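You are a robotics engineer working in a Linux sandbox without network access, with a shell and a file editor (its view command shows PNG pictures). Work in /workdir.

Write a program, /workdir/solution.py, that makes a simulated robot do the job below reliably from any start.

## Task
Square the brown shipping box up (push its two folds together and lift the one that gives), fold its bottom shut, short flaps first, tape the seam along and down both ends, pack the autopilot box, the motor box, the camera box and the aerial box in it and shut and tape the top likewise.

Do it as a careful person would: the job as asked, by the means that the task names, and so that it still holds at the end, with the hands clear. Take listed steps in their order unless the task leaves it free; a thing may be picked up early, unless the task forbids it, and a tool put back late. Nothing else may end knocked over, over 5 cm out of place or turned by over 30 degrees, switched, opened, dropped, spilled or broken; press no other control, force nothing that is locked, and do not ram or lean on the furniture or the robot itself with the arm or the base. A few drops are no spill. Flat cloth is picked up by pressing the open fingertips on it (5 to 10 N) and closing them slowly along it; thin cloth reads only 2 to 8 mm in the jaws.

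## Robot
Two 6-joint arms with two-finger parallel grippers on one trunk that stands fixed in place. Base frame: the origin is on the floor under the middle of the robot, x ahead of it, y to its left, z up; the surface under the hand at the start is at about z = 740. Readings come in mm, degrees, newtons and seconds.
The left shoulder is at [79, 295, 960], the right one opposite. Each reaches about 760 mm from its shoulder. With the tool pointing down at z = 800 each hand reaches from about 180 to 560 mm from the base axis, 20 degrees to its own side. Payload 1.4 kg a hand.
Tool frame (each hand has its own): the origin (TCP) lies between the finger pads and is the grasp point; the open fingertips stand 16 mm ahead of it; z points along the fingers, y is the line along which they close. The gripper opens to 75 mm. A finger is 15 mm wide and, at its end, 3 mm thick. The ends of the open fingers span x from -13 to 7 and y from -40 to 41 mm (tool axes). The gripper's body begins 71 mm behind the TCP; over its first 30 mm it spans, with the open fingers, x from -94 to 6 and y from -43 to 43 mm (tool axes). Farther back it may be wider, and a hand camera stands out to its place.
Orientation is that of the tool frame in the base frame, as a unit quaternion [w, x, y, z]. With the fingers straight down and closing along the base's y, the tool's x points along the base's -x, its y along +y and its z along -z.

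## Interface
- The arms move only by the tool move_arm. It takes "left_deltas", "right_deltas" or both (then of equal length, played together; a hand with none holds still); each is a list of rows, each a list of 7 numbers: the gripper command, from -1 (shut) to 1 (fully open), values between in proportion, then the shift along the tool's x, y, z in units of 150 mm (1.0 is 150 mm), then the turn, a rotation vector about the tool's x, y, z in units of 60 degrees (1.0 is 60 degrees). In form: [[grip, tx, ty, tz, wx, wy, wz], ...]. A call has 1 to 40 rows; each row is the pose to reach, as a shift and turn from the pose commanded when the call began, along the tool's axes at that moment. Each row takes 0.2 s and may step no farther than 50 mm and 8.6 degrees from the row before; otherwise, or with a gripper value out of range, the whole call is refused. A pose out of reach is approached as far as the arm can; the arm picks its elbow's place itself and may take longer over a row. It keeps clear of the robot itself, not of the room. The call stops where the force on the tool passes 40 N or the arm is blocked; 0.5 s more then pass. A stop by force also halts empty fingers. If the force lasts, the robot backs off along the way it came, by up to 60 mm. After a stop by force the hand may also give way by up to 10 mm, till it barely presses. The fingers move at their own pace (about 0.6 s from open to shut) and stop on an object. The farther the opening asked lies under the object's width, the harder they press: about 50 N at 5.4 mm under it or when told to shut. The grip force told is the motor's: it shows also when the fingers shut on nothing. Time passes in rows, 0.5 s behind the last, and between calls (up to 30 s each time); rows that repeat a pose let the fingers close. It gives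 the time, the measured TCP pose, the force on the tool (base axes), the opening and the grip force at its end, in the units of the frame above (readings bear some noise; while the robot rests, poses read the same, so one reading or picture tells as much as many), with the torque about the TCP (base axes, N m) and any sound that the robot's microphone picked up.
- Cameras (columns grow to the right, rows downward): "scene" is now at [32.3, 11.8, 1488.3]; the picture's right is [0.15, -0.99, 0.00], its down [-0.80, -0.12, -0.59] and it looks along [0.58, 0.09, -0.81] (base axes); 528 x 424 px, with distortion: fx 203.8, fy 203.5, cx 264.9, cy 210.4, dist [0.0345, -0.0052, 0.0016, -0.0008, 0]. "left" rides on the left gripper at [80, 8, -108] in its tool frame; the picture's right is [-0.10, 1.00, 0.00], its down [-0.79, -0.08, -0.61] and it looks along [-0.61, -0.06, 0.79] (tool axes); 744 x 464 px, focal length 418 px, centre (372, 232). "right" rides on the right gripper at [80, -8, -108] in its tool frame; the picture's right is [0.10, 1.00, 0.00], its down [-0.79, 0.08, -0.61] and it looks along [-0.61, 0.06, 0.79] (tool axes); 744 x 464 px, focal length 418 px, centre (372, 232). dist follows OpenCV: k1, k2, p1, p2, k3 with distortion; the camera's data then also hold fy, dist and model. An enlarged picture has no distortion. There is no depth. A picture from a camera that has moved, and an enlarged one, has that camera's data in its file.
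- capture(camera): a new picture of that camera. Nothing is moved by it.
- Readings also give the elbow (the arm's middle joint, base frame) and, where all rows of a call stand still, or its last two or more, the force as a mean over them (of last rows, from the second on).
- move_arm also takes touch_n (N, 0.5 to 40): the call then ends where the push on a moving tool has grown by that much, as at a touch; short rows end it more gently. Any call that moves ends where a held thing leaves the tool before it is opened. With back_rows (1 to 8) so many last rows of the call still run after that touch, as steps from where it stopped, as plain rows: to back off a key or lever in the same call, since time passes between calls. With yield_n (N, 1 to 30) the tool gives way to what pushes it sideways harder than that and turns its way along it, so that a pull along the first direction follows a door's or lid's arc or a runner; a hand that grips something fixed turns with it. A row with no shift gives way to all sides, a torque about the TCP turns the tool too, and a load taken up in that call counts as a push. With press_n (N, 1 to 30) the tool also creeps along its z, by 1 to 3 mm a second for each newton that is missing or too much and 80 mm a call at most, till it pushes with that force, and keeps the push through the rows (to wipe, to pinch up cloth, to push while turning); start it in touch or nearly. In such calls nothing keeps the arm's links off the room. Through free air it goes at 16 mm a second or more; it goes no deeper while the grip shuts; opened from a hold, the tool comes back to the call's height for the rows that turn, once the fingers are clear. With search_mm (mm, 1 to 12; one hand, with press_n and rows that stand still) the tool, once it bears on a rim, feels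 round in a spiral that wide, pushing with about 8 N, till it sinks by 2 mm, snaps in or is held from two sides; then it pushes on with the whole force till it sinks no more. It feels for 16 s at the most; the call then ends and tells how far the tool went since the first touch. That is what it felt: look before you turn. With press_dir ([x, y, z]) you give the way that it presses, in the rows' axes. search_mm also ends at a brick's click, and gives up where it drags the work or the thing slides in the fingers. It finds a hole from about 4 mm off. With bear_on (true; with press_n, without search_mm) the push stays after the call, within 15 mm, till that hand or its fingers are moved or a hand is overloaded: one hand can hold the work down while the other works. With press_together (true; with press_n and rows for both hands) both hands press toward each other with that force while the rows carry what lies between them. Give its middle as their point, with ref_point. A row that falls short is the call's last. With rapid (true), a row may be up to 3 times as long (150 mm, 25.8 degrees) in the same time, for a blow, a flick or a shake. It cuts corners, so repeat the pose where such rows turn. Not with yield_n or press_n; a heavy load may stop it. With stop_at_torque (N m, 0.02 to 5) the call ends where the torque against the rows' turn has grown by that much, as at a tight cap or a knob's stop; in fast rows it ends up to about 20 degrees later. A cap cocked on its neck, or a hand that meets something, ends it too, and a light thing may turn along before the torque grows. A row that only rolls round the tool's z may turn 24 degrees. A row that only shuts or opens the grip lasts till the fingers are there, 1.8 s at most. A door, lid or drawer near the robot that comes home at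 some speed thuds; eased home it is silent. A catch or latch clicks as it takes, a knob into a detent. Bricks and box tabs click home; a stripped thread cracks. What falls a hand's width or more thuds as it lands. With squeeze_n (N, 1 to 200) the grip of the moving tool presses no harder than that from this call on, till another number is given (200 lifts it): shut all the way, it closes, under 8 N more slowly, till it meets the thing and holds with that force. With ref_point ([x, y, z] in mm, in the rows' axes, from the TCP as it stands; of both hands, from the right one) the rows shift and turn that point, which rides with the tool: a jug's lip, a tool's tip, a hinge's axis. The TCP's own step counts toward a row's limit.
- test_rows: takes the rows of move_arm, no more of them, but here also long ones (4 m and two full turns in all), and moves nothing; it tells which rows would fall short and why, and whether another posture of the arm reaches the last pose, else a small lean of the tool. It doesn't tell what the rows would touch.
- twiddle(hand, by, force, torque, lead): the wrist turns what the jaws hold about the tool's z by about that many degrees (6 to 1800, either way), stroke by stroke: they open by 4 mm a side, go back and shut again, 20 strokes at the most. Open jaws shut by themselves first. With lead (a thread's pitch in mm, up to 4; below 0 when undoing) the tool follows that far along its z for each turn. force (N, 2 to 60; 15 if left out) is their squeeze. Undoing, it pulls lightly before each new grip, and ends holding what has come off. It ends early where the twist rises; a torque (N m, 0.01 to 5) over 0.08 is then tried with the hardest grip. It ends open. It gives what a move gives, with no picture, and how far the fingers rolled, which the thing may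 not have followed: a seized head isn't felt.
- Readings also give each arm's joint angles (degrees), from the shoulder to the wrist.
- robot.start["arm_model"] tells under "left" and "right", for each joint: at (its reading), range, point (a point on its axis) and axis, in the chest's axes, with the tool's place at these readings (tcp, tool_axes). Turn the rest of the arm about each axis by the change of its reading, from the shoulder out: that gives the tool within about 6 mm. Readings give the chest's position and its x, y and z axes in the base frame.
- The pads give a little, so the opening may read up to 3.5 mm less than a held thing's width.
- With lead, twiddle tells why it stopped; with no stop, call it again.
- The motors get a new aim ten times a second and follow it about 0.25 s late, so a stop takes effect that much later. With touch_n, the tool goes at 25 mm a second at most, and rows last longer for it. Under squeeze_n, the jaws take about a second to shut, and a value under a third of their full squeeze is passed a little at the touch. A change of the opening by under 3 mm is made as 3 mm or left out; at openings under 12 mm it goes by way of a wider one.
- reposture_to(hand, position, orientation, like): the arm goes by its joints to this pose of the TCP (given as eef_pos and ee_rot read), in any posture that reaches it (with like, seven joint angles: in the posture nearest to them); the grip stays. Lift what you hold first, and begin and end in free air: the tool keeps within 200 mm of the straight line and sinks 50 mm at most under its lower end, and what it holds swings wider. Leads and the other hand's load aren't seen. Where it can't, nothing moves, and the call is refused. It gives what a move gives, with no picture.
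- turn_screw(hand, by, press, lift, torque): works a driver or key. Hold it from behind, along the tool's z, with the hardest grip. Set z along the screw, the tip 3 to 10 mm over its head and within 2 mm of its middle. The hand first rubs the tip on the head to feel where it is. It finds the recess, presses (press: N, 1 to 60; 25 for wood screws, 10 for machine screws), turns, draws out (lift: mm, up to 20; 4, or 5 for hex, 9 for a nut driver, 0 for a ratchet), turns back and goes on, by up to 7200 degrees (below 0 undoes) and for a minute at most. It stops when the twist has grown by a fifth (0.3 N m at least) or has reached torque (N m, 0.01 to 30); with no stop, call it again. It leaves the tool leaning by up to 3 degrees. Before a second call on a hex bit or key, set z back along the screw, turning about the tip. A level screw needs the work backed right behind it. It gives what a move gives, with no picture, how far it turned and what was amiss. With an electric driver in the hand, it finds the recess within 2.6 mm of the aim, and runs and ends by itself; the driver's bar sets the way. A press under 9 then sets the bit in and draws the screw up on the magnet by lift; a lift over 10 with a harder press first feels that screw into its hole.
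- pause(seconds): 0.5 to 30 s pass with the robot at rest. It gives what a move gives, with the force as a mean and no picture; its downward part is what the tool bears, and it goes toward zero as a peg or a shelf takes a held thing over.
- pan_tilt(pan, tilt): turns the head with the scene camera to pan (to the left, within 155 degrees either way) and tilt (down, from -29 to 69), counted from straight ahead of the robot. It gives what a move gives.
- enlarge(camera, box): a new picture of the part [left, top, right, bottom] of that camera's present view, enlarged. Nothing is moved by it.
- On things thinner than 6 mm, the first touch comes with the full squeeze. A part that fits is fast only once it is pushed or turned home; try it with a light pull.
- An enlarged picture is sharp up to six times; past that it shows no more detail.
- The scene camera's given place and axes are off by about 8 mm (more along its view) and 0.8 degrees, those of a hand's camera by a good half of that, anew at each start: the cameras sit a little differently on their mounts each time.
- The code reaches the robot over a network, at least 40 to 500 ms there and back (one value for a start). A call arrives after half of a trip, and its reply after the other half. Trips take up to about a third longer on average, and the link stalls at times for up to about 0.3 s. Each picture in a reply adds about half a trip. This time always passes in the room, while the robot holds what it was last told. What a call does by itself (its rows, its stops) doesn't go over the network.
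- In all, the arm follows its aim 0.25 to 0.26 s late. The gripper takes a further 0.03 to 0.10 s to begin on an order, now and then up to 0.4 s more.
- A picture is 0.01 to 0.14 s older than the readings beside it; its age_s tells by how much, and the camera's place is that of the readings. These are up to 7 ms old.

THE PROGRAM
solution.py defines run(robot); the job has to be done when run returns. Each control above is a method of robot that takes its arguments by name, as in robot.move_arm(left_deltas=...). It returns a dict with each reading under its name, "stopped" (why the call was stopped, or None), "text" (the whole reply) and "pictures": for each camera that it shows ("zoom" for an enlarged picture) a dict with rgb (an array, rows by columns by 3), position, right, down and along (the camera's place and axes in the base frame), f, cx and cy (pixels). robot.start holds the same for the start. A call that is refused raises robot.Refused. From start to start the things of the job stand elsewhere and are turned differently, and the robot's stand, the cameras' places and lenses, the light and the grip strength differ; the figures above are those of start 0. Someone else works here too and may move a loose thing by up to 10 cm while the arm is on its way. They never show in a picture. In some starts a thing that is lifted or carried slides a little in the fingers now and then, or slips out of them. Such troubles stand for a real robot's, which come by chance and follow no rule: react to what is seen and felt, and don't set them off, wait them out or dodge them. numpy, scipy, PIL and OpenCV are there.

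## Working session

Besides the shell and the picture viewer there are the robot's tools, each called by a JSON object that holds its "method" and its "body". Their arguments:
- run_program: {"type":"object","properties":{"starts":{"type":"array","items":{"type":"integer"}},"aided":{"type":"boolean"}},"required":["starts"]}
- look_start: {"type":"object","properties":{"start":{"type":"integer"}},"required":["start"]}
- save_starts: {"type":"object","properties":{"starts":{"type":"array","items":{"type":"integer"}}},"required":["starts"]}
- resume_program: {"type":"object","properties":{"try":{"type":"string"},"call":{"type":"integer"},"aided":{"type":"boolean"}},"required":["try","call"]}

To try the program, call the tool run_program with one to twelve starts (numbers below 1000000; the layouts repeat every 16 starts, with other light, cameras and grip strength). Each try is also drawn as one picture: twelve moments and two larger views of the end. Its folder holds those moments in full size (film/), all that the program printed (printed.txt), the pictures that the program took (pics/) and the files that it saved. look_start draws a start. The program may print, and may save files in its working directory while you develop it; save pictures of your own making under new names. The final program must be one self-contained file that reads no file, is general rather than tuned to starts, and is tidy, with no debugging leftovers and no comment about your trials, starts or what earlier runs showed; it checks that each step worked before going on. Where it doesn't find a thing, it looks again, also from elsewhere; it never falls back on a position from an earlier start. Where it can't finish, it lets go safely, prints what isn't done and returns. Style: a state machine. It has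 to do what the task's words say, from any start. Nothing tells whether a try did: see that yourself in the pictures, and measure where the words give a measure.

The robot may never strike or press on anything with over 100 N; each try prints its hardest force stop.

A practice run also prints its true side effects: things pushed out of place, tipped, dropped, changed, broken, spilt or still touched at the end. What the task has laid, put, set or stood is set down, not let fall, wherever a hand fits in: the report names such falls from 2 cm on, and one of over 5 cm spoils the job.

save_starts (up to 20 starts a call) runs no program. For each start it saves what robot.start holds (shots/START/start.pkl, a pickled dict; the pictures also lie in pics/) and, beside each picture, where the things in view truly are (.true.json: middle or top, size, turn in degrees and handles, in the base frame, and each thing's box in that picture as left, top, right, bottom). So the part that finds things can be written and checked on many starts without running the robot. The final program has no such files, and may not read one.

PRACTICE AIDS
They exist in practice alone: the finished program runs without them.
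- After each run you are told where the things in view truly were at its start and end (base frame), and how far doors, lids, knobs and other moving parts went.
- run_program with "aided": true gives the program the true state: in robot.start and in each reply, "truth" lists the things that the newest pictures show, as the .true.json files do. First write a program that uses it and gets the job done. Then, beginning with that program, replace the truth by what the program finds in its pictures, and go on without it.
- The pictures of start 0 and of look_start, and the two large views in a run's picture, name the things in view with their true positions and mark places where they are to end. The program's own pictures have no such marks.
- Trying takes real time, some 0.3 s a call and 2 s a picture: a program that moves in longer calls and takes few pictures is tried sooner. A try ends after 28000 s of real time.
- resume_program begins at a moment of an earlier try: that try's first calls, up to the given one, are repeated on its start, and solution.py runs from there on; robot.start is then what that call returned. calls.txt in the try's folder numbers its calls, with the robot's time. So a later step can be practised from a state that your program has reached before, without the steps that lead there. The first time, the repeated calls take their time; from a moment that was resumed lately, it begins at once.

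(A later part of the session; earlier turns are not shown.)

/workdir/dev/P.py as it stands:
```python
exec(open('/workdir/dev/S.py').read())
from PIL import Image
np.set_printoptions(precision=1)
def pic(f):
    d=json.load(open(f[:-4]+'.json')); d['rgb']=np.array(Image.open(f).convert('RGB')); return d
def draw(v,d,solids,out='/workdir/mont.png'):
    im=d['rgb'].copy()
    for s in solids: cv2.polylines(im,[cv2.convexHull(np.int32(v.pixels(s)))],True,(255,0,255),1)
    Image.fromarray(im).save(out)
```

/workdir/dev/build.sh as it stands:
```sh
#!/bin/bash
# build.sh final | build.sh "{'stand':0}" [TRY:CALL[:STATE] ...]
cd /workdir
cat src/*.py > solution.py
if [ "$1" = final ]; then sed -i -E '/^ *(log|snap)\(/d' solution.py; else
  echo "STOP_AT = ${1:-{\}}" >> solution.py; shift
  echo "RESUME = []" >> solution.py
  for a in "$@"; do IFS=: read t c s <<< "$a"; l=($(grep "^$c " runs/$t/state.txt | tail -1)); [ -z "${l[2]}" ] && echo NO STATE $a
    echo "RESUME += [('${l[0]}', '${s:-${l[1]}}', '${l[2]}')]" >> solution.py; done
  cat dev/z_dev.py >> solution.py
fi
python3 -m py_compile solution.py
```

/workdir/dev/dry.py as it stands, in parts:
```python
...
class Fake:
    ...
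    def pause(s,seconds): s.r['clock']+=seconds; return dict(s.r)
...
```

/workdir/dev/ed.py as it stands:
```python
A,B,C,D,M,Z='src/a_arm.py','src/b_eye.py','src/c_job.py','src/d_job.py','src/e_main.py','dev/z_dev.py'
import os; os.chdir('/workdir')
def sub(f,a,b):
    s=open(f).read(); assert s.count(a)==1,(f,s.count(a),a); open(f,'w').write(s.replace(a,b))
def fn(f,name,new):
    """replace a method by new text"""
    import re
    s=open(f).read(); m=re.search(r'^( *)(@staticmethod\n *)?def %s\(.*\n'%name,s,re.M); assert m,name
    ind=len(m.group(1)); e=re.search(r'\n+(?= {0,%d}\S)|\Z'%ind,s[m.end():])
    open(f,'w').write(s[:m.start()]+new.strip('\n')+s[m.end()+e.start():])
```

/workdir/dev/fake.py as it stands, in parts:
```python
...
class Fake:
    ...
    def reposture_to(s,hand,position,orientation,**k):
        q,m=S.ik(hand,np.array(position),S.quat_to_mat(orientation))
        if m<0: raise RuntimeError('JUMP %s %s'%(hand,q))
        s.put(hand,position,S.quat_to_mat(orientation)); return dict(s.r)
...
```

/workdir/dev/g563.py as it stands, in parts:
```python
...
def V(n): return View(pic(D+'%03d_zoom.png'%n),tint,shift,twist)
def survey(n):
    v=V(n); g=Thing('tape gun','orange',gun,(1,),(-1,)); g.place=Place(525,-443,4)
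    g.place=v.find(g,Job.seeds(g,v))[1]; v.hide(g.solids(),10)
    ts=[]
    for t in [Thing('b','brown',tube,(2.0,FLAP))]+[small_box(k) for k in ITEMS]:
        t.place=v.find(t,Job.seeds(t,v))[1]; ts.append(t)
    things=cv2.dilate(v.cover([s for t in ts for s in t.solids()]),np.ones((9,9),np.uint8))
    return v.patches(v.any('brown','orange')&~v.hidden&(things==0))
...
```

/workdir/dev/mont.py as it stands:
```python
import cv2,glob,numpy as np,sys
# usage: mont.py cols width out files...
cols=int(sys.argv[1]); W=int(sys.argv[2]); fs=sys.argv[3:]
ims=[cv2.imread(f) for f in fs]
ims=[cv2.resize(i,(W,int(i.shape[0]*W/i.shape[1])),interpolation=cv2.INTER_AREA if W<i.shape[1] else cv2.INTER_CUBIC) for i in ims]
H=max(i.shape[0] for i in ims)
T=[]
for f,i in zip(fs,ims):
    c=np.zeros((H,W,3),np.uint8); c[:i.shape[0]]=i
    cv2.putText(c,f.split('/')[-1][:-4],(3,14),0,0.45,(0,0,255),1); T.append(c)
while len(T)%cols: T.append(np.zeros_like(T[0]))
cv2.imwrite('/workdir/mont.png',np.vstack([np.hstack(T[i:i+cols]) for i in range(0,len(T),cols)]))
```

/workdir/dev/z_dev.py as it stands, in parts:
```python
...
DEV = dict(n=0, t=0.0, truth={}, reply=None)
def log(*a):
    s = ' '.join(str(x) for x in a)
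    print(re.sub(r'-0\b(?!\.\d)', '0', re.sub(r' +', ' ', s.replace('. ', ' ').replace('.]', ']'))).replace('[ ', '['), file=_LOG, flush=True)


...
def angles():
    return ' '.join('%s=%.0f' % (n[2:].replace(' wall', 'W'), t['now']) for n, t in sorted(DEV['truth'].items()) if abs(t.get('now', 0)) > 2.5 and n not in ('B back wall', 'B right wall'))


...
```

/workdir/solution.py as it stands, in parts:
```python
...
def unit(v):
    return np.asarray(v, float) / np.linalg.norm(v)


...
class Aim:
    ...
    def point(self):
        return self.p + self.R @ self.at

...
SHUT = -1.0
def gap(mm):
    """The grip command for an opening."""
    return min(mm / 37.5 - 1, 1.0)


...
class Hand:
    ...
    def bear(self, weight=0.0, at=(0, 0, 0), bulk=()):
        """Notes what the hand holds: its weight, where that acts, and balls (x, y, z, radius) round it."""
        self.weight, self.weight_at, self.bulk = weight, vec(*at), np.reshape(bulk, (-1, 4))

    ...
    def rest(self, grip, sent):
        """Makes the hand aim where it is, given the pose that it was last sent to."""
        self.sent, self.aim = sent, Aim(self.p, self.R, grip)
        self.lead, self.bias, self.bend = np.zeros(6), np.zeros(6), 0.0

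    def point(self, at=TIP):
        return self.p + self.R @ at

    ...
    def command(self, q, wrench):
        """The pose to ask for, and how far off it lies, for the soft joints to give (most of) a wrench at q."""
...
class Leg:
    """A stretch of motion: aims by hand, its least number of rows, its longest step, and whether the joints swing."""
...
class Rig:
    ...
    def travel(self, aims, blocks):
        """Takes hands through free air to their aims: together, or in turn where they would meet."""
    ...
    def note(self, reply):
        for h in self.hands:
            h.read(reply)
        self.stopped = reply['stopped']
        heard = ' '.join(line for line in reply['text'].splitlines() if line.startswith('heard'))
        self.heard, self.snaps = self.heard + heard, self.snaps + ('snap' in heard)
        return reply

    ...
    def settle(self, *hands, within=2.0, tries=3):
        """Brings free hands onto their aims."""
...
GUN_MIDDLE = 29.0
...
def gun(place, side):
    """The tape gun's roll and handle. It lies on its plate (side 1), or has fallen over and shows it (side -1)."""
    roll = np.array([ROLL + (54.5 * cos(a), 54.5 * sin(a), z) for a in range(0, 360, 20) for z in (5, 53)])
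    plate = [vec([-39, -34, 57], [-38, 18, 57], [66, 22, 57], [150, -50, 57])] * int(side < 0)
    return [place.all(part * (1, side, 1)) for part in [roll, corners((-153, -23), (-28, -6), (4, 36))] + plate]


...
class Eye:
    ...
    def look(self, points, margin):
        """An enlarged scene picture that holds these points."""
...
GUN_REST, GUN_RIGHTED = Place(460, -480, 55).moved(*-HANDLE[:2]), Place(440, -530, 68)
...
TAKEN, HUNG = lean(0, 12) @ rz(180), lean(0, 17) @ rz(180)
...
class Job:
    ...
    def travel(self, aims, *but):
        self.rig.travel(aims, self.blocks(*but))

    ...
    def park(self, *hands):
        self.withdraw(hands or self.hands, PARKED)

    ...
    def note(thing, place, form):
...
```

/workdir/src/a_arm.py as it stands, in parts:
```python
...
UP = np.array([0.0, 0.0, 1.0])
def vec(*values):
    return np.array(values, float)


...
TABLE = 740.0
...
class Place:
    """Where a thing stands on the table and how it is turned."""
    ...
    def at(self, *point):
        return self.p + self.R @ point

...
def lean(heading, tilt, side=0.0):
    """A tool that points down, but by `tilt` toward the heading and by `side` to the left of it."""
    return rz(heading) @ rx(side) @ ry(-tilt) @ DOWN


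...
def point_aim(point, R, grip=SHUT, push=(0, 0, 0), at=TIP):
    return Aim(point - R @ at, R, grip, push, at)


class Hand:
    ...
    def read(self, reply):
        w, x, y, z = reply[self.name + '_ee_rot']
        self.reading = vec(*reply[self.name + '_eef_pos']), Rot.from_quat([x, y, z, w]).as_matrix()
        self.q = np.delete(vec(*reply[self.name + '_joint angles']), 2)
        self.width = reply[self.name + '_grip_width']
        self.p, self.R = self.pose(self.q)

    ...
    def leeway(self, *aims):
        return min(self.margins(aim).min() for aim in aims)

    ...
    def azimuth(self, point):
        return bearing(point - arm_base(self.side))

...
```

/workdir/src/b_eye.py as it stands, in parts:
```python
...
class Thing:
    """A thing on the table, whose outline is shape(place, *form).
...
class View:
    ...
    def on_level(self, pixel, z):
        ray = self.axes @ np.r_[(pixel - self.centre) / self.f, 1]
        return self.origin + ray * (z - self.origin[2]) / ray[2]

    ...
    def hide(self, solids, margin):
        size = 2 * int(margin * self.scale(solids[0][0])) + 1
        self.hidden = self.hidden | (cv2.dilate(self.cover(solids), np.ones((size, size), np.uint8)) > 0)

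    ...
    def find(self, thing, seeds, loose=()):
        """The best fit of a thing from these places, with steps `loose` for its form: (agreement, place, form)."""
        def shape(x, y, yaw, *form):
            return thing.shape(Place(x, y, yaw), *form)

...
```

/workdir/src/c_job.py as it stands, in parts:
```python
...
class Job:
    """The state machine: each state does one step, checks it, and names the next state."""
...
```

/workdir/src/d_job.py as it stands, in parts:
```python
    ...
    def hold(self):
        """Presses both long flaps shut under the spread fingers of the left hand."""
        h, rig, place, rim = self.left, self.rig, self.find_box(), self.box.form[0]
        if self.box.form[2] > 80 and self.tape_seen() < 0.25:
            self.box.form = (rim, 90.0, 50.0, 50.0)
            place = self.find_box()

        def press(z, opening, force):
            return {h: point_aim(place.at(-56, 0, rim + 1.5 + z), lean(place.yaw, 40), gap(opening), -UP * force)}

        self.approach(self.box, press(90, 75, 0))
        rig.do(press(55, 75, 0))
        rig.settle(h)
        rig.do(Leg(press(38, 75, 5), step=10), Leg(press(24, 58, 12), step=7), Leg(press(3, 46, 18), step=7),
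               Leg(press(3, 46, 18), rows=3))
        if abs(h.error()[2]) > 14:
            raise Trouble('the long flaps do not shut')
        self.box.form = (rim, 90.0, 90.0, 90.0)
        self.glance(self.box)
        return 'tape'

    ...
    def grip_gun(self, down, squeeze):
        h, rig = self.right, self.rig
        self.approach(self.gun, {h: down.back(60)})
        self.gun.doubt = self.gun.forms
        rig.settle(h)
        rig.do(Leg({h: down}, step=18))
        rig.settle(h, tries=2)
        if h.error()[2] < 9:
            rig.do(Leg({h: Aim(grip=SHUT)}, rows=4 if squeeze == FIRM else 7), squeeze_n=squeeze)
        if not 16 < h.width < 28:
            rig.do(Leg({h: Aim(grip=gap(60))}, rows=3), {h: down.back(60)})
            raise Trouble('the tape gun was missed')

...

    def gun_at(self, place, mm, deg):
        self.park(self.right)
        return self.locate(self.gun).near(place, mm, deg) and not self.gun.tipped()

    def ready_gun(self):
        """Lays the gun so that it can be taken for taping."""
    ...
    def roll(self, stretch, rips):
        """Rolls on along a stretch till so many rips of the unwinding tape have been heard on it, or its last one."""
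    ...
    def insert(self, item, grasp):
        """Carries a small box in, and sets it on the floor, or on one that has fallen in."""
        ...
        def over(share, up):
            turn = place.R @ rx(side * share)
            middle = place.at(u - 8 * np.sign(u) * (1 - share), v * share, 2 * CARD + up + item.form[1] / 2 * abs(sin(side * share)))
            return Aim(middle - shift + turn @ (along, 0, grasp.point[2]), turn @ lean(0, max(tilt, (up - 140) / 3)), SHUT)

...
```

View /workdir/mont.png

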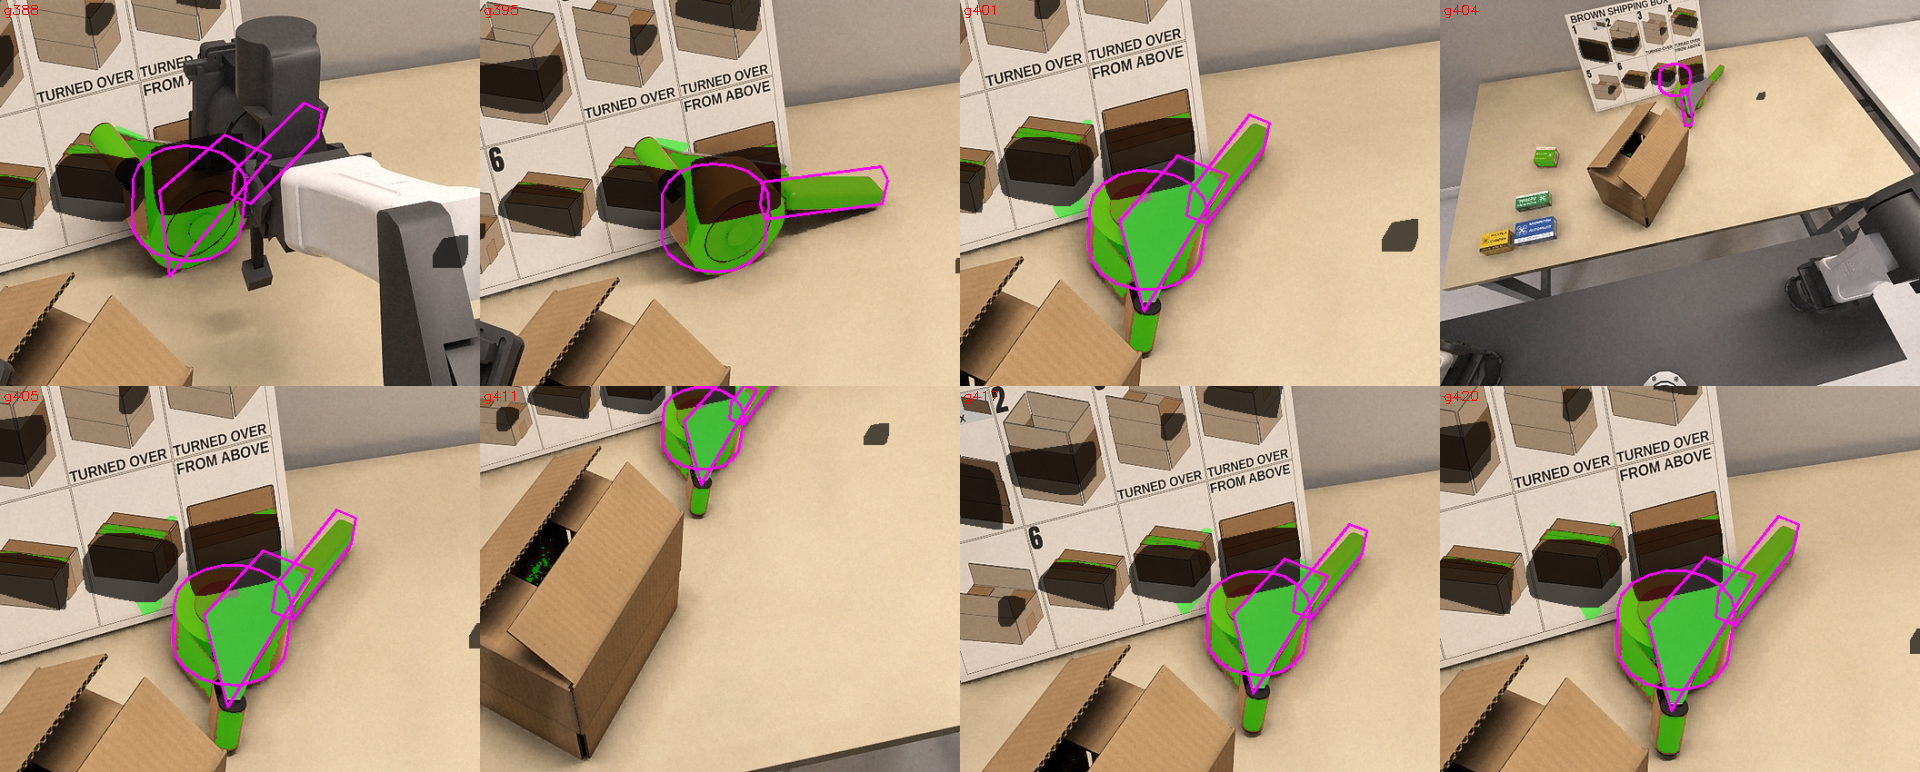

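```bash
cd /workdir; cat > dev/g563b.py <<'EOF'
__name__='x'
exec(open('/workdir/dev/g563.py').read())
dec=survey(38)
for n in (386,388,395,397,401,404,405,407,411,417,419,420,422,426):
    v=V(n); print(n, 'centre', v.on_level(vec(*v.light.shape[::-1])/2, TABLE+29), v.f)
for form in ((1,),(-1,)):
  for n in (395,401,404,405,411,417,419,420):
    v=V(n); v.hide(dec,3); g=Thing('tape gun','orange',gun,(1,),(-1,)); g.form=form
    seeds=Job.seeds(g,v); f=v.find(g,seeds)
    print(form,n,round(f[0],2),f[1] and (f[1].p,round(f[1].yaw)), [np.round(s.p[:2]) for s in seeds[::8]])
g=Thing('tape gun','orange',gun,(1,),(-1,)); g.form=(-1,); g.place=Place(754,-282,136)
for u in (4,72):
  for tilt in range(10,65,6):
    p=g.place.at(u,0,58); print(u,tilt,[round(R.leeway(point_aim(p+UP*z,lean(R.azimuth(p),tilt))),1) for z in (0,40)],end='; ')
  print()
EOF
python3 dev/g563b.py
```

```text
386 centre [ 483.2 -481.2  769. ] 952.6
388 centre [ 792.1 -308.9  769. ] 1171.0
395 centre [ 818.8 -256.5  769. ] 1098.6
397 centre [ 768.1 -313.   769. ] 1172.1
401 centre [ 768.1 -313.   769. ] 1172.1
404 centre [ 373.  -127.9  769. ] 325.3
405 centre [ 791.5 -273.8  769. ] 1181.6
407 centre [ 486.8 -208.8  769. ] 807.6
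411 centre [ 486.8 -208.7  769. ] 807.6
417 centre [ 814.1 -204.2  769. ] 1023.4
419 centre [ 373.  -127.9  769. ] 325.3
420 centre [ 799.7 -273.2  769. ] 1171.0
422 centre [ 486.9 -208.7  769. ] 807.6
426 centre [ 486.8 -208.7  769. ] 807.6
(1,) 395 0.76 (array([ 791.1, -278.9,  740. ]), 88) [array([ 782., -236.])]
(1,) 401 0.0 (array([ 464.1, -200. ,  740. ]), 61) [array([ 708., -215.]), array([ 597., -219.]), array([ 677., -278.])]
(1,) 404 0.66 (array([ 811.6, -239.5,  740. ]), 90) [array([ 713., -214.]), array([ 598., -217.]), array([ 669., -273.])]
(1,) 405 0.77 (array([ 472.9, -188. ,  740. ]), 161) [array([ 708., -215.]), array([ 597., -219.]), array([ 677., -278.])]
(1,) 411 0.81 (array([ 849.7, -213.1,  740. ]), -8) [array([ 710., -215.]), array([ 597., -219.]), array([ 676., -278.])]
(1,) 417 0.7 (array([ 472. , -188.9,  740. ]), 163) [array([ 710., -215.]), array([ 598., -218.]), array([ 677., -278.])]
(1,) 419 0.66 (array([ 817.4, -241. ,  740. ]), 86) [array([ 716., -214.]), array([ 597., -216.]), array([ 670., -274.])]
(1,) 420 0.8 (array([ 472.3, -188.8,  740. ]), 162) [array([ 709., -215.]), array([ 598., -218.]), array([ 676., -278.])]
(-1,) 395 0.71 (array([ 790.5, -284.8,  740. ]), 108) [array([ 778., -230.])]
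(-1,) 401 0.8 (array([ 752.7, -281.2,  740. ]), 137) [array([ 704., -208.]), array([ 594., -213.]), array([ 673., -271.])]
(-1,) 404 0.67 (array([ 768.3, -225.9,  740. ]), 6) [array([ 709., -208.]), array([ 594., -211.]), array([ 665., -267.])]
(-1,) 405 0.81 (array([ 754.8, -281.7,  740. ]), 136) [array([ 704., -208.]), array([ 594., -213.]), array([ 673., -271.])]
(-1,) 411 0.8 (array([ 756. , -282.5,  740. ]), 137) [array([ 705., -208.]), array([ 594., -212.]), array([ 672., -271.])]
(-1,) 417 0.81 (array([ 754.6, -281.4,  740. ]), 136) [array([ 706., -208.]), array([ 594., -212.]), array([ 673., -271.])]
(-1,) 419 0.67 (array([ 768.1, -227.1,  740. ]), 5) [array([ 712., -207.]), array([ 593., -210.]), array([ 666., -267.])]
(-1,) 420 0.81 (array([ 754.3, -282.3,  740. ]), 136) [array([ 705., -208.]), array([ 594., -212.]), array([ 672., -271.])]
4 10 [np.float64(-32.6), np.float64(-34.0)]; 4 16 [np.float64(-27.2), np.float64(-28.6)]; 4 22 [np.float64(-21.8), np.float64(-23.2)]; 4 28 [np.float64(-16.4), np.float64(-17.8)]; 4 34 [np.float64(-11.1), np.float64(-12.4)]; 4 40 [np.float64(-6.0), np.float64(-7.2)]; 4 46 [np.float64(-1.1), np.float64(-2.2)]; 4 52 [np.float64(3.3), np.float64(2.5)]; 4 58 [np.float64(7.3), np.float64(6.8)]; 4 64 [np.float64(10.8), np.float64(10.6)]; 
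72 10 [np.float64(-23.6), np.float64(-25.1)]; 72 16 [np.float64(-18.2), np.float64(-19.7)]; 72 22 [np.float64(-12.7), np.float64(-14.3)]; 72 28 [np.float64(-7.3), np.float64(-8.8)]; 72 34 [np.float64(-2.0), np.float64(-3.5)]; 72 40 [np.float64(3.1), np.float64(1.8)]; 72 46 [np.float64(8.0), np.float64(6.8)]; 72 52 [np.float64(12.5), np.float64(11.6)]; 72 58 [np.float64(16.5), np.float64(15.9)]; 72 64 [np.float64(19.9), np.float64(19.7)]; 
```

```bash
cd /workdir; grep -n "gun.doubt\|gun_at\|locate(self.gun)" src/*.py | cut -c1-150; sed -n '637,641p' src/d_job.py; python3 - <<'EOF'
exec(open('/workdir/dev/ed.py').read())
sub(D,"""        self.gun.doubt = self.gun.forms
        rig.settle(h)
""","""        rig.settle(h)
""")
sub(D,"""    def gun_at(self, place, mm, deg):
        self.park(self.right)
""","""    def gun_at(self, place, mm, deg):
        \"\"\"Whether the gun lies near a place, and has not fallen over.\"\"\"
        self.park(self.right)
        self.gun.doubt = self.gun.forms
""")
EOF
cut -d' ' -f1,2 runs/117_start563/state.txt | tr '\n' ';'; sed -n '250,270p' runs/117_start563/calls.txt | tr '\n' ';'
cat > dev/extra_563.py <<'EOF'


def extra(job):
    start, robot = job.rig.robot.start, job.rig.robot
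    for h in job.hands:
        h.bear(); h.read(start); h.rest(gap(h.width), h.reading)
    job.held = None
    if start['clock'] < 700:
        r = robot.pause(seconds=0.5)
        job.eye.look(vec(560, -120, 950), 230); job.eye.look(vec(560, -120, 900), 90); robot.capture(camera='right'); robot.capture(camera='left')
        r = robot.capture(camera='scene')
        for k, v in start.items():
            if k.startswith(('left_', 'right_')): log(k, v)
        log(start.get('text', '')[-500:])
        log('R tcp', job.right.p, 'L tip', job.left.point())
        for k in ('red tape gun', 'B'): log({a: b for a, b in DEV['truth'].get(k, {}).items() if a != 'box'})
        log(angles())
        g, h = DEV['truth'].get('red tape gun'), job.right
        if g: log('gun in tool: centre', np.round((vec(*g['centre']) - h.p) @ h.R @ HUNG.T), 'handle', np.round((vec(*g['handles'][0]) - h.p) @ h.R @ HUNG.T))
        job.run = lambda state: None
        return
    for h in job.hands:
        p, R, _ = h.command(h.q, np.zeros(6))
        job.rig.note(robot.reposture_to(hand=h.name, position=p.tolist(), like=np.insert(h.q, 2, 0).tolist(), orientation=np.roll(Rot.from_matrix(R).as_quat(), 1).tolist()))
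        h.sent = p, R
    job.gun.place, job.gun.form = Place(791, -279, 88), (1,)
EOF
dev/build.sh "{'tape_seam':0,'!':4}" 117_start563:231:ready_gun && cat dev/extra_563.py >> solution.py && python3 -m py_compile solution.py && echo built
```

```text
src/c_job.py:272:        self.locate(self.gun)
src/d_job.py:271:        self.gun.doubt = self.gun.forms
src/d_job.py:373:    def gun_at(self, place, mm, deg):
src/d_job.py:375:        return self.locate(self.gun).near(place, mm, deg) and not self.gun.tipped()
src/d_job.py:379:        if self.gun_at(GUN_REST, 40, 14):
src/d_job.py:387:        if self.gun_at(home, 32, 21):
    def finish(self):
        """Takes the hands clear, and makes sure that the tape still holds."""
        self.park()
        self.locate(self.box)
        return None if self.tape_seen() > 0.9 else 'ready_gun'
0 calibrate;27 survey;38 clear;52 clear;68 clear;83 clear;88 drag;93 drag;95 square;120 check_square;123 overbend;136 check_square;139 stand;156 check_stand;159 short_flaps;178 ready_gun;195 ready_gun;197 swivel;208 swivel;210 long_flaps;231 hold;245 tape;281 tape_seam;250 482.9 s move_arm;251 491.9 s move_arm;252 493.1 s move_arm;253 494.7 s move_arm;254 495.9 s move_arm;255 497.0 s move_arm;256 498.7 s move_arm;257 500.0 s move_arm;258 501.2 s move_arm;259 501.6 s enlarge;260 503.3 s move_arm;261 505.4 s move_arm;262 507.1 s move_arm;263 508.2 s move_arm;264 510.2 s move_arm;265 511.6 s move_arm;266 512.9 s move_arm;267 514.1 s move_arm;268 514.5 s enlarge;269 518.6 s move_arm;270 520.0 s move_arm;built
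```

{"method": "resume_program", "body": {"try": "116_start563", "call": 356, "aided": true}}

```text
start 563: the program ran to its end; ended at 1398 s after 176 calls; force stops 0; side effects: none; picture: runs/118_start563/film.png
truly, at the start (base frame, mm): brown shipping box middle [433.0, -65.0, 742.0], turned -90.0 degrees; autopilot box middle [334.0, 151.0, 755.0], turned 113.0 degrees; brown shipping box inside top [389.0, -65.0, 818.0], turned -90.0 degrees; motor box middle [576.0, 229.0, 760.0], turned 79.0 degrees; camera box middle [478.0, 144.0, 757.0], turned 5.0 degrees; aerial box middle [615.0, 132.0, 755.0], turned -86.0 degrees; brown shipping box front bottom flap middle [344.0, -65.0, 742.0], turned to 0.0 degrees (shut 90.0, open 0.0); brown shipping box left bottom flap middle [348.0, -29.0, 748.0], turned to 0.0 degrees (shut 90.0, open 0.0); brown shipping box back bottom flap middle [344.0, -215.0, 751.0], turned to 0.0 degrees (shut 90.0, open 0.0); brown shipping box left wall middle [433.0, -29.0, 748.0], turned to 2.0 degrees (shut 90.0, open 0.0); brown shipping box back wall middle [433.0, -214.0, 751.0], turned to 178.0 degrees (shut 90.0, open 0.0); brown shipping box front top flap middle [522.0, -65.0, 742.0], turned to 0.0 degrees (shut 90.0, open 0.0); brown shipping box left top flap middle [518.0, -29.0, 748.0], turned to 0.0 degrees (shut 90.0, open 0.0); brown shipping box back top flap middle [522.0, -214.0, 751.0], turned to 0.0 degrees (shut 90.0, open 0.0); red tape gun middle [525.0, -443.0, 769.0], turned 4.0 degrees
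truly, at the end (base frame, mm): brown shipping box middle [386.0, -100.0, 866.0], turned -40.0 degrees; autopilot box middle [351.0, 256.0, 755.0], turned -90.0 degrees; motor box middle [576.0, 229.0, 760.0], turned 79.0 degrees; camera box middle [341.0, 349.0, 757.0], turned -90.0 degrees; aerial box middle [439.0, 264.0, 755.0], turned 90.0 degrees
truly, parts that move: brown shipping box front bottom flap turns from 90 (shut) to 0 (open) degrees: 0 at the start, -2 to 90.4 on the way, 53.3 at the end; brown shipping box left bottom flap turns from 90 (shut) to 0 (open) degrees: 0 at the start, -1 to 154.6 on the way, 91.3 at the end; brown shipping box back bottom flap turns from 90 (shut) to 0 (open) degrees: 0 at the start, -2.6 to 90.3 on the way, 53.3 at the end; brown shipping box left wall turns from 90 (shut) to 0 (open) degrees: 2 at the start, 2 to 135 on the way, 87.4 at the end; brown shipping box back wall turns from 90 (shut) to 0 (open) degrees: 178 at the start, 45 to 178 on the way, 92.6 at the end; brown shipping box front top flap turns from 90 (shut) to 0 (open) degrees: 0 at the start, 0 to 15.7 on the way, 2.6 at the end; brown shipping box left top flap turns from 90 (shut) to 0 (open) degrees: 0 at the start, 0 to 0 on the way, -0 at the end; brown shipping box back top flap turns from 90 (shut) to 0 (open) degrees: 0 at the start, -0.3 to 1.8 on the way, 0.6 at the end
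not done: shut its bottom, tape its bottom, pack the small boxes, shut its top, tape its top, put the tape gun back
```

```bash
cd /workdir; cut -c1-200 runs/118_start563/log.txt | head -70; grep -c "== ready_gun" runs/118_start563/log.txt; tail -12 runs/118_start563/log.txt | cut -c1-200
```

```text
== ready_gun #236 t746
 .withdraw:957 #237 t747 R[74 -537 978] e[-1 0 -1] r0 F[-1 3 -2] w0 
 see #238 tape ok [0.81] (754 -281 136) [-1] 
 .drag_gun:1794 #239 t758 R[750 -274 839] e[-1 4 1] r1 F[-8 0 1] w0 
 see #240 tape NO [0.67, 0.69] (754 -281 136) [-1] err(4 1 1) 
 .drag_gun:1795 #243 t768 R[649 -367 836] e[0 -7 -2] r1 F[0 1 -2] w0 
== ready_gun #243 t768
 .withdraw:957 #244 t774 R[76 -539 979] e[1 -1 1] r1 F[1 -2 1] w0 
 see #245 tape ok [0.81] (754 -283 136) [-1] 
 .drag_gun:1794 #246 t784 R[752 -277 840] e[1 3 2] r0 F[-8 0 0] w0 
 see #247 tape NO [0.66, 0.68] (754 -283 136) [-1] err(4 -1 1) 
 .drag_gun:1795 #250 t795 R[648 -365 836] e[-1 -5 -2] r1 F[0 0 -2] w0 
== ready_gun #250 t795
 .withdraw:957 #251 t801 R[77 -537 980] e[3 0 2] r1 F[1 -2 1] w0 
 see #252 tape ok [0.81] (754 -283 136) [-1] 
 .drag_gun:1794 #253 t812 R[749 -279 838] e[-2 1 0] r0 F[-10 0 0] w0 
 see #254 tape NO [0.74, 0.74] (754 -283 136) [-1] err(5 0 1) 
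 .drag_gun:1795 #257 t822 R[649 -367 836] e[0 -6 -2] r1 F[0 0 -2] w0 
== ready_gun #257 t822
 .withdraw:957 #258 t828 R[75 -537 979] e[1 1 1] r1 F[1 -2 2] w0 
 see #259 tape ok [0.81] (752 -283 136) [-1] 
 .drag_gun:1794 #260 t839 R[748 -281 838] e[-1 -1 0] r1 F[-6 -1 0] w0 
 see #261 tape NO [0.72, 0.72] (752 -283 136) [-1] err(3 0 1) 
 .drag_gun:1795 #264 t850 R[646 -366 836] e[-1 -5 -2] r1 F[0 0 -2] w0 
== ready_gun #264 t850
 .withdraw:957 #265 t855 R[75 -538 978] e[0 -1 0] r1 F[1 -3 2] w0 
 see #266 tape ok [0.79] (752 -283 136) [-1] 
 .drag_gun:1794 #267 t866 R[751 -282 839] e[2 -2 1] r0 F[-3 0 0] w0 
 see #268 tape NO [0.74, 0.75] (752 -283 136) [-1] err(3 0 1) 
 .drag_gun:1795 #271 t876 R[646 -368 835] e[-1 -7 -3] r1 F[-1 0 -2] w0 
== ready_gun #271 t876
 .withdraw:957 #272 t882 R[77 -537 979] e[3 1 0] r1 F[1 -2 2] w0 
 see #273 tape ok [0.8] (752 -283 136) [-1] 
 .drag_gun:1794 #274 t892 R[748 -278 841] e[-1 2 3] r0 F[-1 0 1] w0 
 see #275 tape NO [0.76, 0.76] (752 -283 136) [-1] err(3 1 2) 
 .drag_gun:1795 #278 t903 R[646 -368 836] e[-1 -7 -2] r0 F[0 0 -2] w0 
== ready_gun #278 t903
 .withdraw:957 #279 t908 R[74 -537 978] e[-1 1 0] r1 F[1 -3 1] w0 
 see #280 tape ok [0.81] (753 -284 135) [-1] 
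 .drag_gun:1794 #281 t919 R[748 -281 841] e[-2 0 3] r0 F[1 -1 1] w0 
 see #282 tape NO [0.76, 0.75] (753 -284 135) [-1] err(4 0 1) 
 .drag_gun:1795 #285 t930 R[649 -367 838] e[1 -5 0] r1 F[1 0 -2] w0 
== ready_gun #285 t930
 .withdraw:957 #286 t935 R[77 -537 977] e[2 1 -2] r1 F[2 -1 2] w0 
 see #287 tape ok [0.8] (753 -284 135) [-1] 
 .drag_gun:1794 #288 t945 R[751 -281 840] e[0 1 2] r0 F[-2 0 0] w0 
 see #289 tape NO [0.72, 0.72] (753 -284 135) [-1] err(4 0 1) 
 .drag_gun:1795 #292 t956 R[648 -366 835] e[-1 -4 -3] r1 F[-2 0 -1] w0 
== ready_gun #292 t956
 .withdraw:957 #293 t962 R[77 -537 978] e[3 1 0] r1 F[2 -3 2] w0 
 see #294 tape ok [0.8] (754 -284 134) [-1] 
 .drag_gun:1794 #295 t972 R[750 -279 839] e[-1 2 1] r0 F[-4 0 0] w0 
 see #296 tape NO [0.68, 0.7] (754 -284 134) [-1] err(5 1 0) 
 .drag_gun:1795 #299 t983 R[648 -368 838] e[-1 -5 0] r1 F[3 -1 -2] w0 
== ready_gun #299 t983
 .withdraw:957 #300 t989 R[76 -536 977] e[1 1 -1] r1 F[2 -3 2] w0 
 see #301 tape ok [0.79] (753 -285 134) [-1] 
 .drag_gun:1794 #302 t1000 R[751 -281 840] e[0 1 2] r0 F[-6 -1 0] w0 
 see #303 tape NO [0.71, 0.73] (753 -285 134) [-1] err(5 1 1) 
 .drag_gun:1795 #306 t1010 R[648 -366 835] e[0 -3 -3] r1 F[0 0 -2] w0 
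== ready_gun #306 t1010
 .withdraw:957 #307 t1016 R[76 -538 980] e[1 0 1] r1 F[1 -2 2] w0 
 see #308 tape ok [0.79] (752 -285 134) [-1] 
 .drag_gun:1794 #309 t1026 R[748 -281 839] e[-1 1 1] r0 F[-2 0 1] w0 
 see #310 tape NO [0.68, 0.71] (752 -285 134) [-1] err(4 1 1) 
 .drag_gun:1795 #313 t1037 R[647 -367 835] e[0 -4 -3] r0 F[0 -1 -2] w0 
== ready_gun #313 t1037
 .withdraw:957 #314 t1042 R[77 -537 979] e[2 0 0] r1 F[1 -2 1] w0 
 see #315 tape ok [0.79] (753 -285 134) [-1] 
 .drag_gun:1794 #316 t1053 R[750 -281 836] e[0 1 -2] r0 F[-8 0 2] w0 
24
 .drag_gun:1795 #397 t1363 R[647 -371 835] e[-1 -6 -3] r1 F[0 -1 -2] w0 
== ready_gun #397 t1363
 .withdraw:957 #398 t1368 R[77 -539 979] e[3 -1 1] r1 F[1 -2 0] w0 
 see #399 tape ok [0.79] (753 -289 132) [-1] 
 .drag_gun:1794 #400 t1379 R[750 -284 837] e[0 2 -1] r0 F[-6 0 1] w0 
 see #401 tape NO [0.67, 0.72] (753 -289 132) [-1] err(6 0 0) 
 .drag_gun:1795 #404 t1390 R[648 -373 837] e[0 -7 -1] r1 F[0 0 -2] w0 
== let_go #404 t1390
 .relax:2082 #405 t1392 L[168 500 973] e[0 0 0] r0 F[0 0 0] w46 R[648 -375 837] e[0 -2 0] r0 F[0 1 0] w0 
 .draw_back:2090 #406 t1393 R[607 -370 877] e[1 -2 -1] r0 F[4 -1 -2] w0 
 .withdraw:957 #407 t1398 L[170 498 974] e[0 -1 -1] r0 F[-1 -1 -1] w46 R[75 -534 977] e[1 3 -2] r1 F[1 -2 0] w0 
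== end #407 t1398
```

View /workdir/runs/118_start563/film.png

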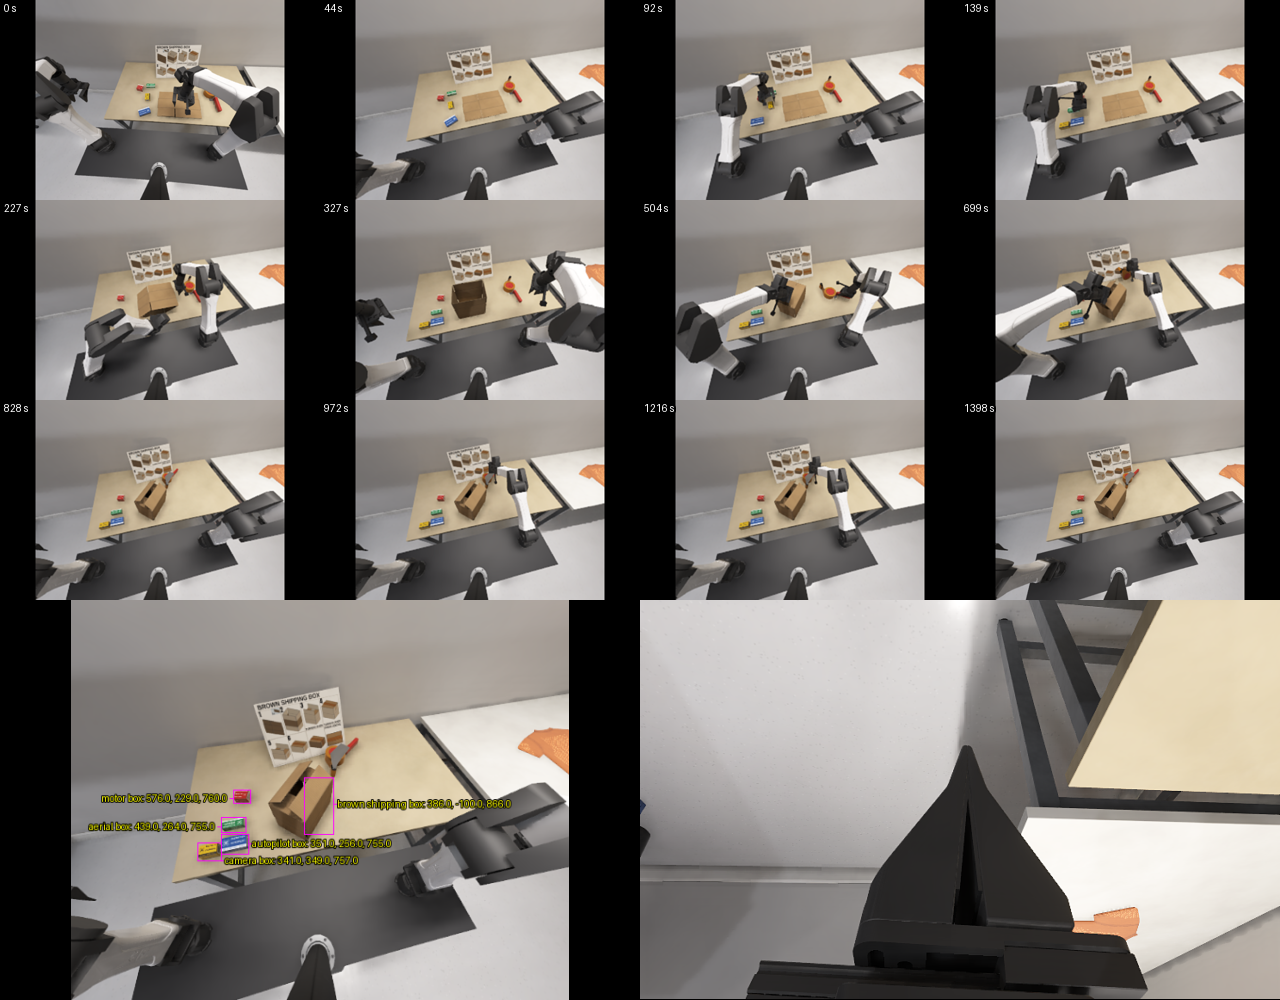

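```bash
cd /workdir; grep -n "drag_gun" -A1 runs/09[7-9]*/log.txt runs/10[01]*/log.txt 2>/dev/null | grep -v "^--" | cut -c1-150 | head -14; grep -h "see.*tape ok" runs/10[01]*/log.txt | cut -c1-80 | head -24; cat > dev/extra_563b.py <<'EOF'

extra0 = extra


def extra(job):
    extra0(job)
    h, rig = job.right, job.rig

    def trial(u, press, pull, tilt, v=0):
        job.gun_at(GUN_REST, 1, 1)
        place = job.gun.place
        way = unit(GUN_RIGHTED.at(u, 0, 0) - place.at(u, 0, 0)) * 60
        log('TRIAL', u, press, pull, tilt)

        def tip(share, z, f=0.0):
            point = place.at(u, v, 2 * GUN_MIDDLE + z) + way * share
            return {h: point_aim(point, lean(h.azimuth(point), tilt), SHUT, f * (pull * unit(way) - UP))}
        job.travel(tip(0, 40))
        rig.go(tip(0, 16), Leg(tip(0, -6, 2), step=3))
        rig.go(Leg(tip(0, -6, press), rows=3))
        job.eye.look(h.point(), 110); rig.robot.capture(camera='right')
        rig.go(Leg(tip(0.4, -6, press), step=10))
        rig.go(Leg(tip(1, -6, press), step=10))
        job.eye.look(h.point(), 110)
        rig.go(Leg(tip(1, -6), rows=2), tip(1, 40))

    def go(state):
        trial(4, 9, 0.55, 52)
        trial(37, 18, 0.55, 46)
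        job.gun_at(GUN_REST, 1, 1)
    job.run = go
EOF
dev/build.sh "{'ready_gun':3,'!':2}" 117_start563:231:ready_gun && cat dev/extra_563.py dev/extra_563b.py >> solution.py && python3 -m py_compile solution.py && echo built
```

```text
runs/099_start0/log.txt:51: .drag_gun:1759 #54 t71 R[466 -510 839] e[1 0 1] r0 F[-2 1 0] w0 
runs/099_start0/log.txt-52- see #55 tape NO [0.82] (444 -541 68) [-1] err(0 6 -1) 
runs/099_start0/log.txt:53: .drag_gun:1760 #57 t78 R[590 -532 830] e[-2 3 -8] r1 F[0 0 -2] w0 
runs/099_start0/log.txt-54- .withdraw:950 #58 t82 R[88 -518 974] e[-1 0 0] r0 F[1 -2 2] w0 
runs/099_start0/log.txt:56: .drag_gun:1759 #60 t88 R[592 -537 837] e[0 2 -1] r0 F[-4 2 0] w0 
runs/099_start0/log.txt-57- see #61 tape NO [0.85] (554 -538 10) [-1] err(1 4 -1) 
runs/099_start0/log.txt:58: .drag_gun:1760 #64 t94 R[686 -550 829] e[-2 3 -9] r1 F[2 -1 -1] w0 
runs/099_start0/log.txt-59-== ready_gun #64 t94
runs/099_start15/log.txt:51: .drag_gun:1759 #54 t76 R[467 -527 839] e[-1 1 1] r0 F[-3 1 0] w0 
runs/099_start15/log.txt-52- see #55 tape NO [0.85] (446 -558 66) [-1] err(-1 -10 -2) 
runs/099_start15/log.txt:53: .drag_gun:1760 #57 t83 R[496 -652 832] e[-2 2 -6] r1 F[0 0 -2] w0 
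runs/099_start15/log.txt-54- .withdraw:950 #58 t87 R[71 -525 978] e[0 0 1] r0 F[0 -1 1] w0 
runs/099_start15/log.txt:56: .drag_gun:1759 #60 t92 R[514 -663 839] e[0 3 1] r0 F[-3 2 1] w0 
runs/099_start15/log.txt-57- see #61 tape NO [0.77, 0.77] (483 -688 47) [-1] err(1 -15 -2) 
 see #31 tape ok [0.85] (531 -471 6) 
 see #40 tape ok [0.85] (532 -470 7) 
 see #52 tape ok [0.83] (444 -543 68) [-1] err(0 5 -1) 
 see #58 tape ok [0.83, 0.83] (584 -562 72) [-1] 
 see #65 tape ok [0.84] (584 -562 72) [-1] 
 see #72 tape ok [0.84] (584 -563 72) [-1] 
 see #80 tape ok [0.67, 0.86] (469 -548 45) [-1] 
 see #92 tape ok [0.83] (433 -539 68) err(4 4 1) 
 see #104 tape ok [0.86] (466 -434 59) 
 see #31 tape ok [0.91] (588 -498 0) 
 see #40 tape ok [0.91] (587 -498 0) 
 see #48 tape ok [0.74, 0.9] (594 -469 48) 
 see #56 tape ok [0.89, 0.89] (635 -558 50) 
 see #64 tape ok [0.89] (634 -559 49) 
 see #71 tape ok [0.91, 0.91] (559 -527 26) 
 see #89 tape ok [0.88] (475 -441 54) 
 see #31 tape ok [0.86] (529 -442 5) 
 see #40 tape ok [0.86] (529 -442 5) 
 see #53 tape ok [0.83] (450 -553 67) [-1] 
 see #60 tape ok [0.82, 0.82] (452 -543 114) [-1] err(0 2 1) 
 see #66 tape ok [0.81, 0.81] (485 -522 115) [-1] 
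 see #72 tape ok [0.79, 0.79] (486 -504 158) [-1] 
 see #79 tape ok [0.78, 0.78] (483 -520 157) [-1] 
 see #85 tape ok [0.77, 0.78] (483 -542 101) [-1] 
built
```

{"method": "resume_program", "body": {"try": "116_start563", "call": 356, "aided": true}}

```text
start 563: the program ran to its end; ended at 808 s after 31 calls; force stops 0; side effects: none; picture: runs/119_start563/film.png
truly, at the start (base frame, mm): brown shipping box middle [433.0, -65.0, 742.0], turned -90.0 degrees; autopilot box middle [334.0, 151.0, 755.0], turned 113.0 degrees; brown shipping box inside top [389.0, -65.0, 818.0], turned -90.0 degrees; motor box middle [576.0, 229.0, 760.0], turned 79.0 degrees; camera box middle [478.0, 144.0, 757.0], turned 5.0 degrees; aerial box middle [615.0, 132.0, 755.0], turned -86.0 degrees; brown shipping box front bottom flap middle [344.0, -65.0, 742.0], turned to 0.0 degrees (shut 90.0, open 0.0); brown shipping box left bottom flap middle [348.0, -29.0, 748.0], turned to 0.0 degrees (shut 90.0, open 0.0); brown shipping box back bottom flap middle [344.0, -215.0, 751.0], turned to 0.0 degrees (shut 90.0, open 0.0); brown shipping box left wall middle [433.0, -29.0, 748.0], turned to 2.0 degrees (shut 90.0, open 0.0); brown shipping box back wall middle [433.0, -214.0, 751.0], turned to 178.0 degrees (shut 90.0, open 0.0); brown shipping box front top flap middle [522.0, -65.0, 742.0], turned to 0.0 degrees (shut 90.0, open 0.0); brown shipping box left top flap middle [518.0, -29.0, 748.0], turned to 0.0 degrees (shut 90.0, open 0.0); brown shipping box back top flap middle [522.0, -214.0, 751.0], turned to 0.0 degrees (shut 90.0, open 0.0); red tape gun middle [525.0, -443.0, 769.0], turned 4.0 degrees
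truly, at the end (base frame, mm): brown shipping box middle [386.0, -100.0, 866.0], turned -40.0 degrees; autopilot box middle [351.0, 256.0, 755.0], turned -90.0 degrees; motor box middle [576.0, 229.0, 760.0], turned 79.0 degrees; camera box middle [341.0, 349.0, 757.0], turned -90.0 degrees; aerial box middle [439.0, 264.0, 755.0], turned 90.0 degrees
truly, parts that move: brown shipping box front bottom flap turns from 90 (shut) to 0 (open) degrees: 0 at the start, 0 to 53.3 on the way, 53.3 at the end; brown shipping box left bottom flap turns from 90 (shut) to 0 (open) degrees: 0 at the start, 0 to 91.3 on the way, 91.3 at the end; brown shipping box back bottom flap turns from 90 (shut) to 0 (open) degrees: 0 at the start, 0 to 53.3 on the way, 53.3 at the end; brown shipping box left wall turns from 90 (shut) to 0 (open) degrees: 2 at the start, 2 to 2 on the way, 2 at the end; brown shipping box back wall turns from 90 (shut) to 0 (open) degrees: 178 at the start, 92.6 to 178 on the way, 92.6 at the end; brown shipping box front top flap turns from 90 (shut) to 0 (open) degrees: 0 at the start, 0 to 2.6 on the way, 2.6 at the end; brown shipping box left top flap turns from 90 (shut) to 0 (open) degrees: 0 at the start, 0 to 0 on the way, -0 at the end; brown shipping box back top flap turns from 90 (shut) to 0 (open) degrees: 0 at the start, 0 to 0.6 on the way, 0.6 at the end
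```

```bash
cd /workdir; cut -c1-200 runs/119_start563/log.txt; ls runs/119_start563/pics/*.png | tail -12; python3 dev/mont.py 3 600 $(ls runs/119_start563/pics/*.png | sort -V | tail -9)
```

```text
 .withdraw:957 #237 t747 R[74 -537 978] e[-1 0 -1] r0 F[-1 2 -3] w0 
 see #238 tape ok [0.8] (752 -282 136) [-1] 
TRIAL 4 9 0.55 52
 .trial:2381 #239 t758 R[747 -275 837] e[-3 4 -1] r1 F[-9 -1 1] w0 
 .trial:2382 #241 t762 R[749 -283 795] e[0 -4 3] r1 F[-6 0 4] w0 
 .trial:2383 #242 t763 R[751 -285 796] e[1 -6 4] r1 F[-2 -2 4] w0 
 .trial:2385 #245 t766 R[707 -311 766] e[-23 -18 -26] r6 F[-1 -1 1] w0 
 .trial:2386 #246 t768 R[666 -328 740] e[-36 -12 -52] r10 F[5 1 -2] w0 
 .trial:2388 #248 t771 R[700 -323 832] e[-3 -7 -6] r1 F[0 0 -2] w0 
 .withdraw:957 #249 t777 R[77 -537 978] e[2 1 0] r1 F[0 -1 1] w0 
 see #250 tape ok [0.81] (752 -282 136) [-1] 
TRIAL 37 18 0.55 46
 .trial:2381 #251 t788 R[724 -255 842] e[-1 2 4] r0 F[-8 -1 0] w0 
 .trial:2382 #253 t791 R[724 -260 798] e[-2 -3 6] r1 F[-2 0 4] w0 
 .trial:2383 #254 t793 R[726 -265 797] e[1 -8 5] r2 F[-2 -1 4] w0 
 .trial:2385 #257 t796 R[681 -295 767] e[-26 -22 -25] r7 F[-1 0 1] w0 
 .trial:2386 #258 t798 R[639 -312 741] e[-42 -15 -51] r11 F[5 0 -2] w0 
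 .trial:2388 #260 t801 R[679 -303 834] e[-1 -6 -4] r1 F[-1 -1 -2] w0 
 .withdraw:957 #261 t807 R[74 -539 977] e[0 -1 -1] r1 F[0 -2 1] w0 
 see #262 tape ok [0.81] (752 -282 136) [-1] 
== end #262 t807
runs/119_start563/pics/407_zoom.png
runs/119_start563/pics/409_scene.png
runs/119_start563/pics/410_left.png
runs/119_start563/pics/414_zoom.png
runs/119_start563/pics/419_zoom.png
runs/119_start563/pics/420_right.png
runs/119_start563/pics/423_zoom.png
runs/119_start563/pics/426_zoom.png
runs/119_start563/pics/432_zoom.png
runs/119_start563/pics/433_right.png
runs/119_start563/pics/436_zoom.png
runs/119_start563/pics/439_zoom.png
```

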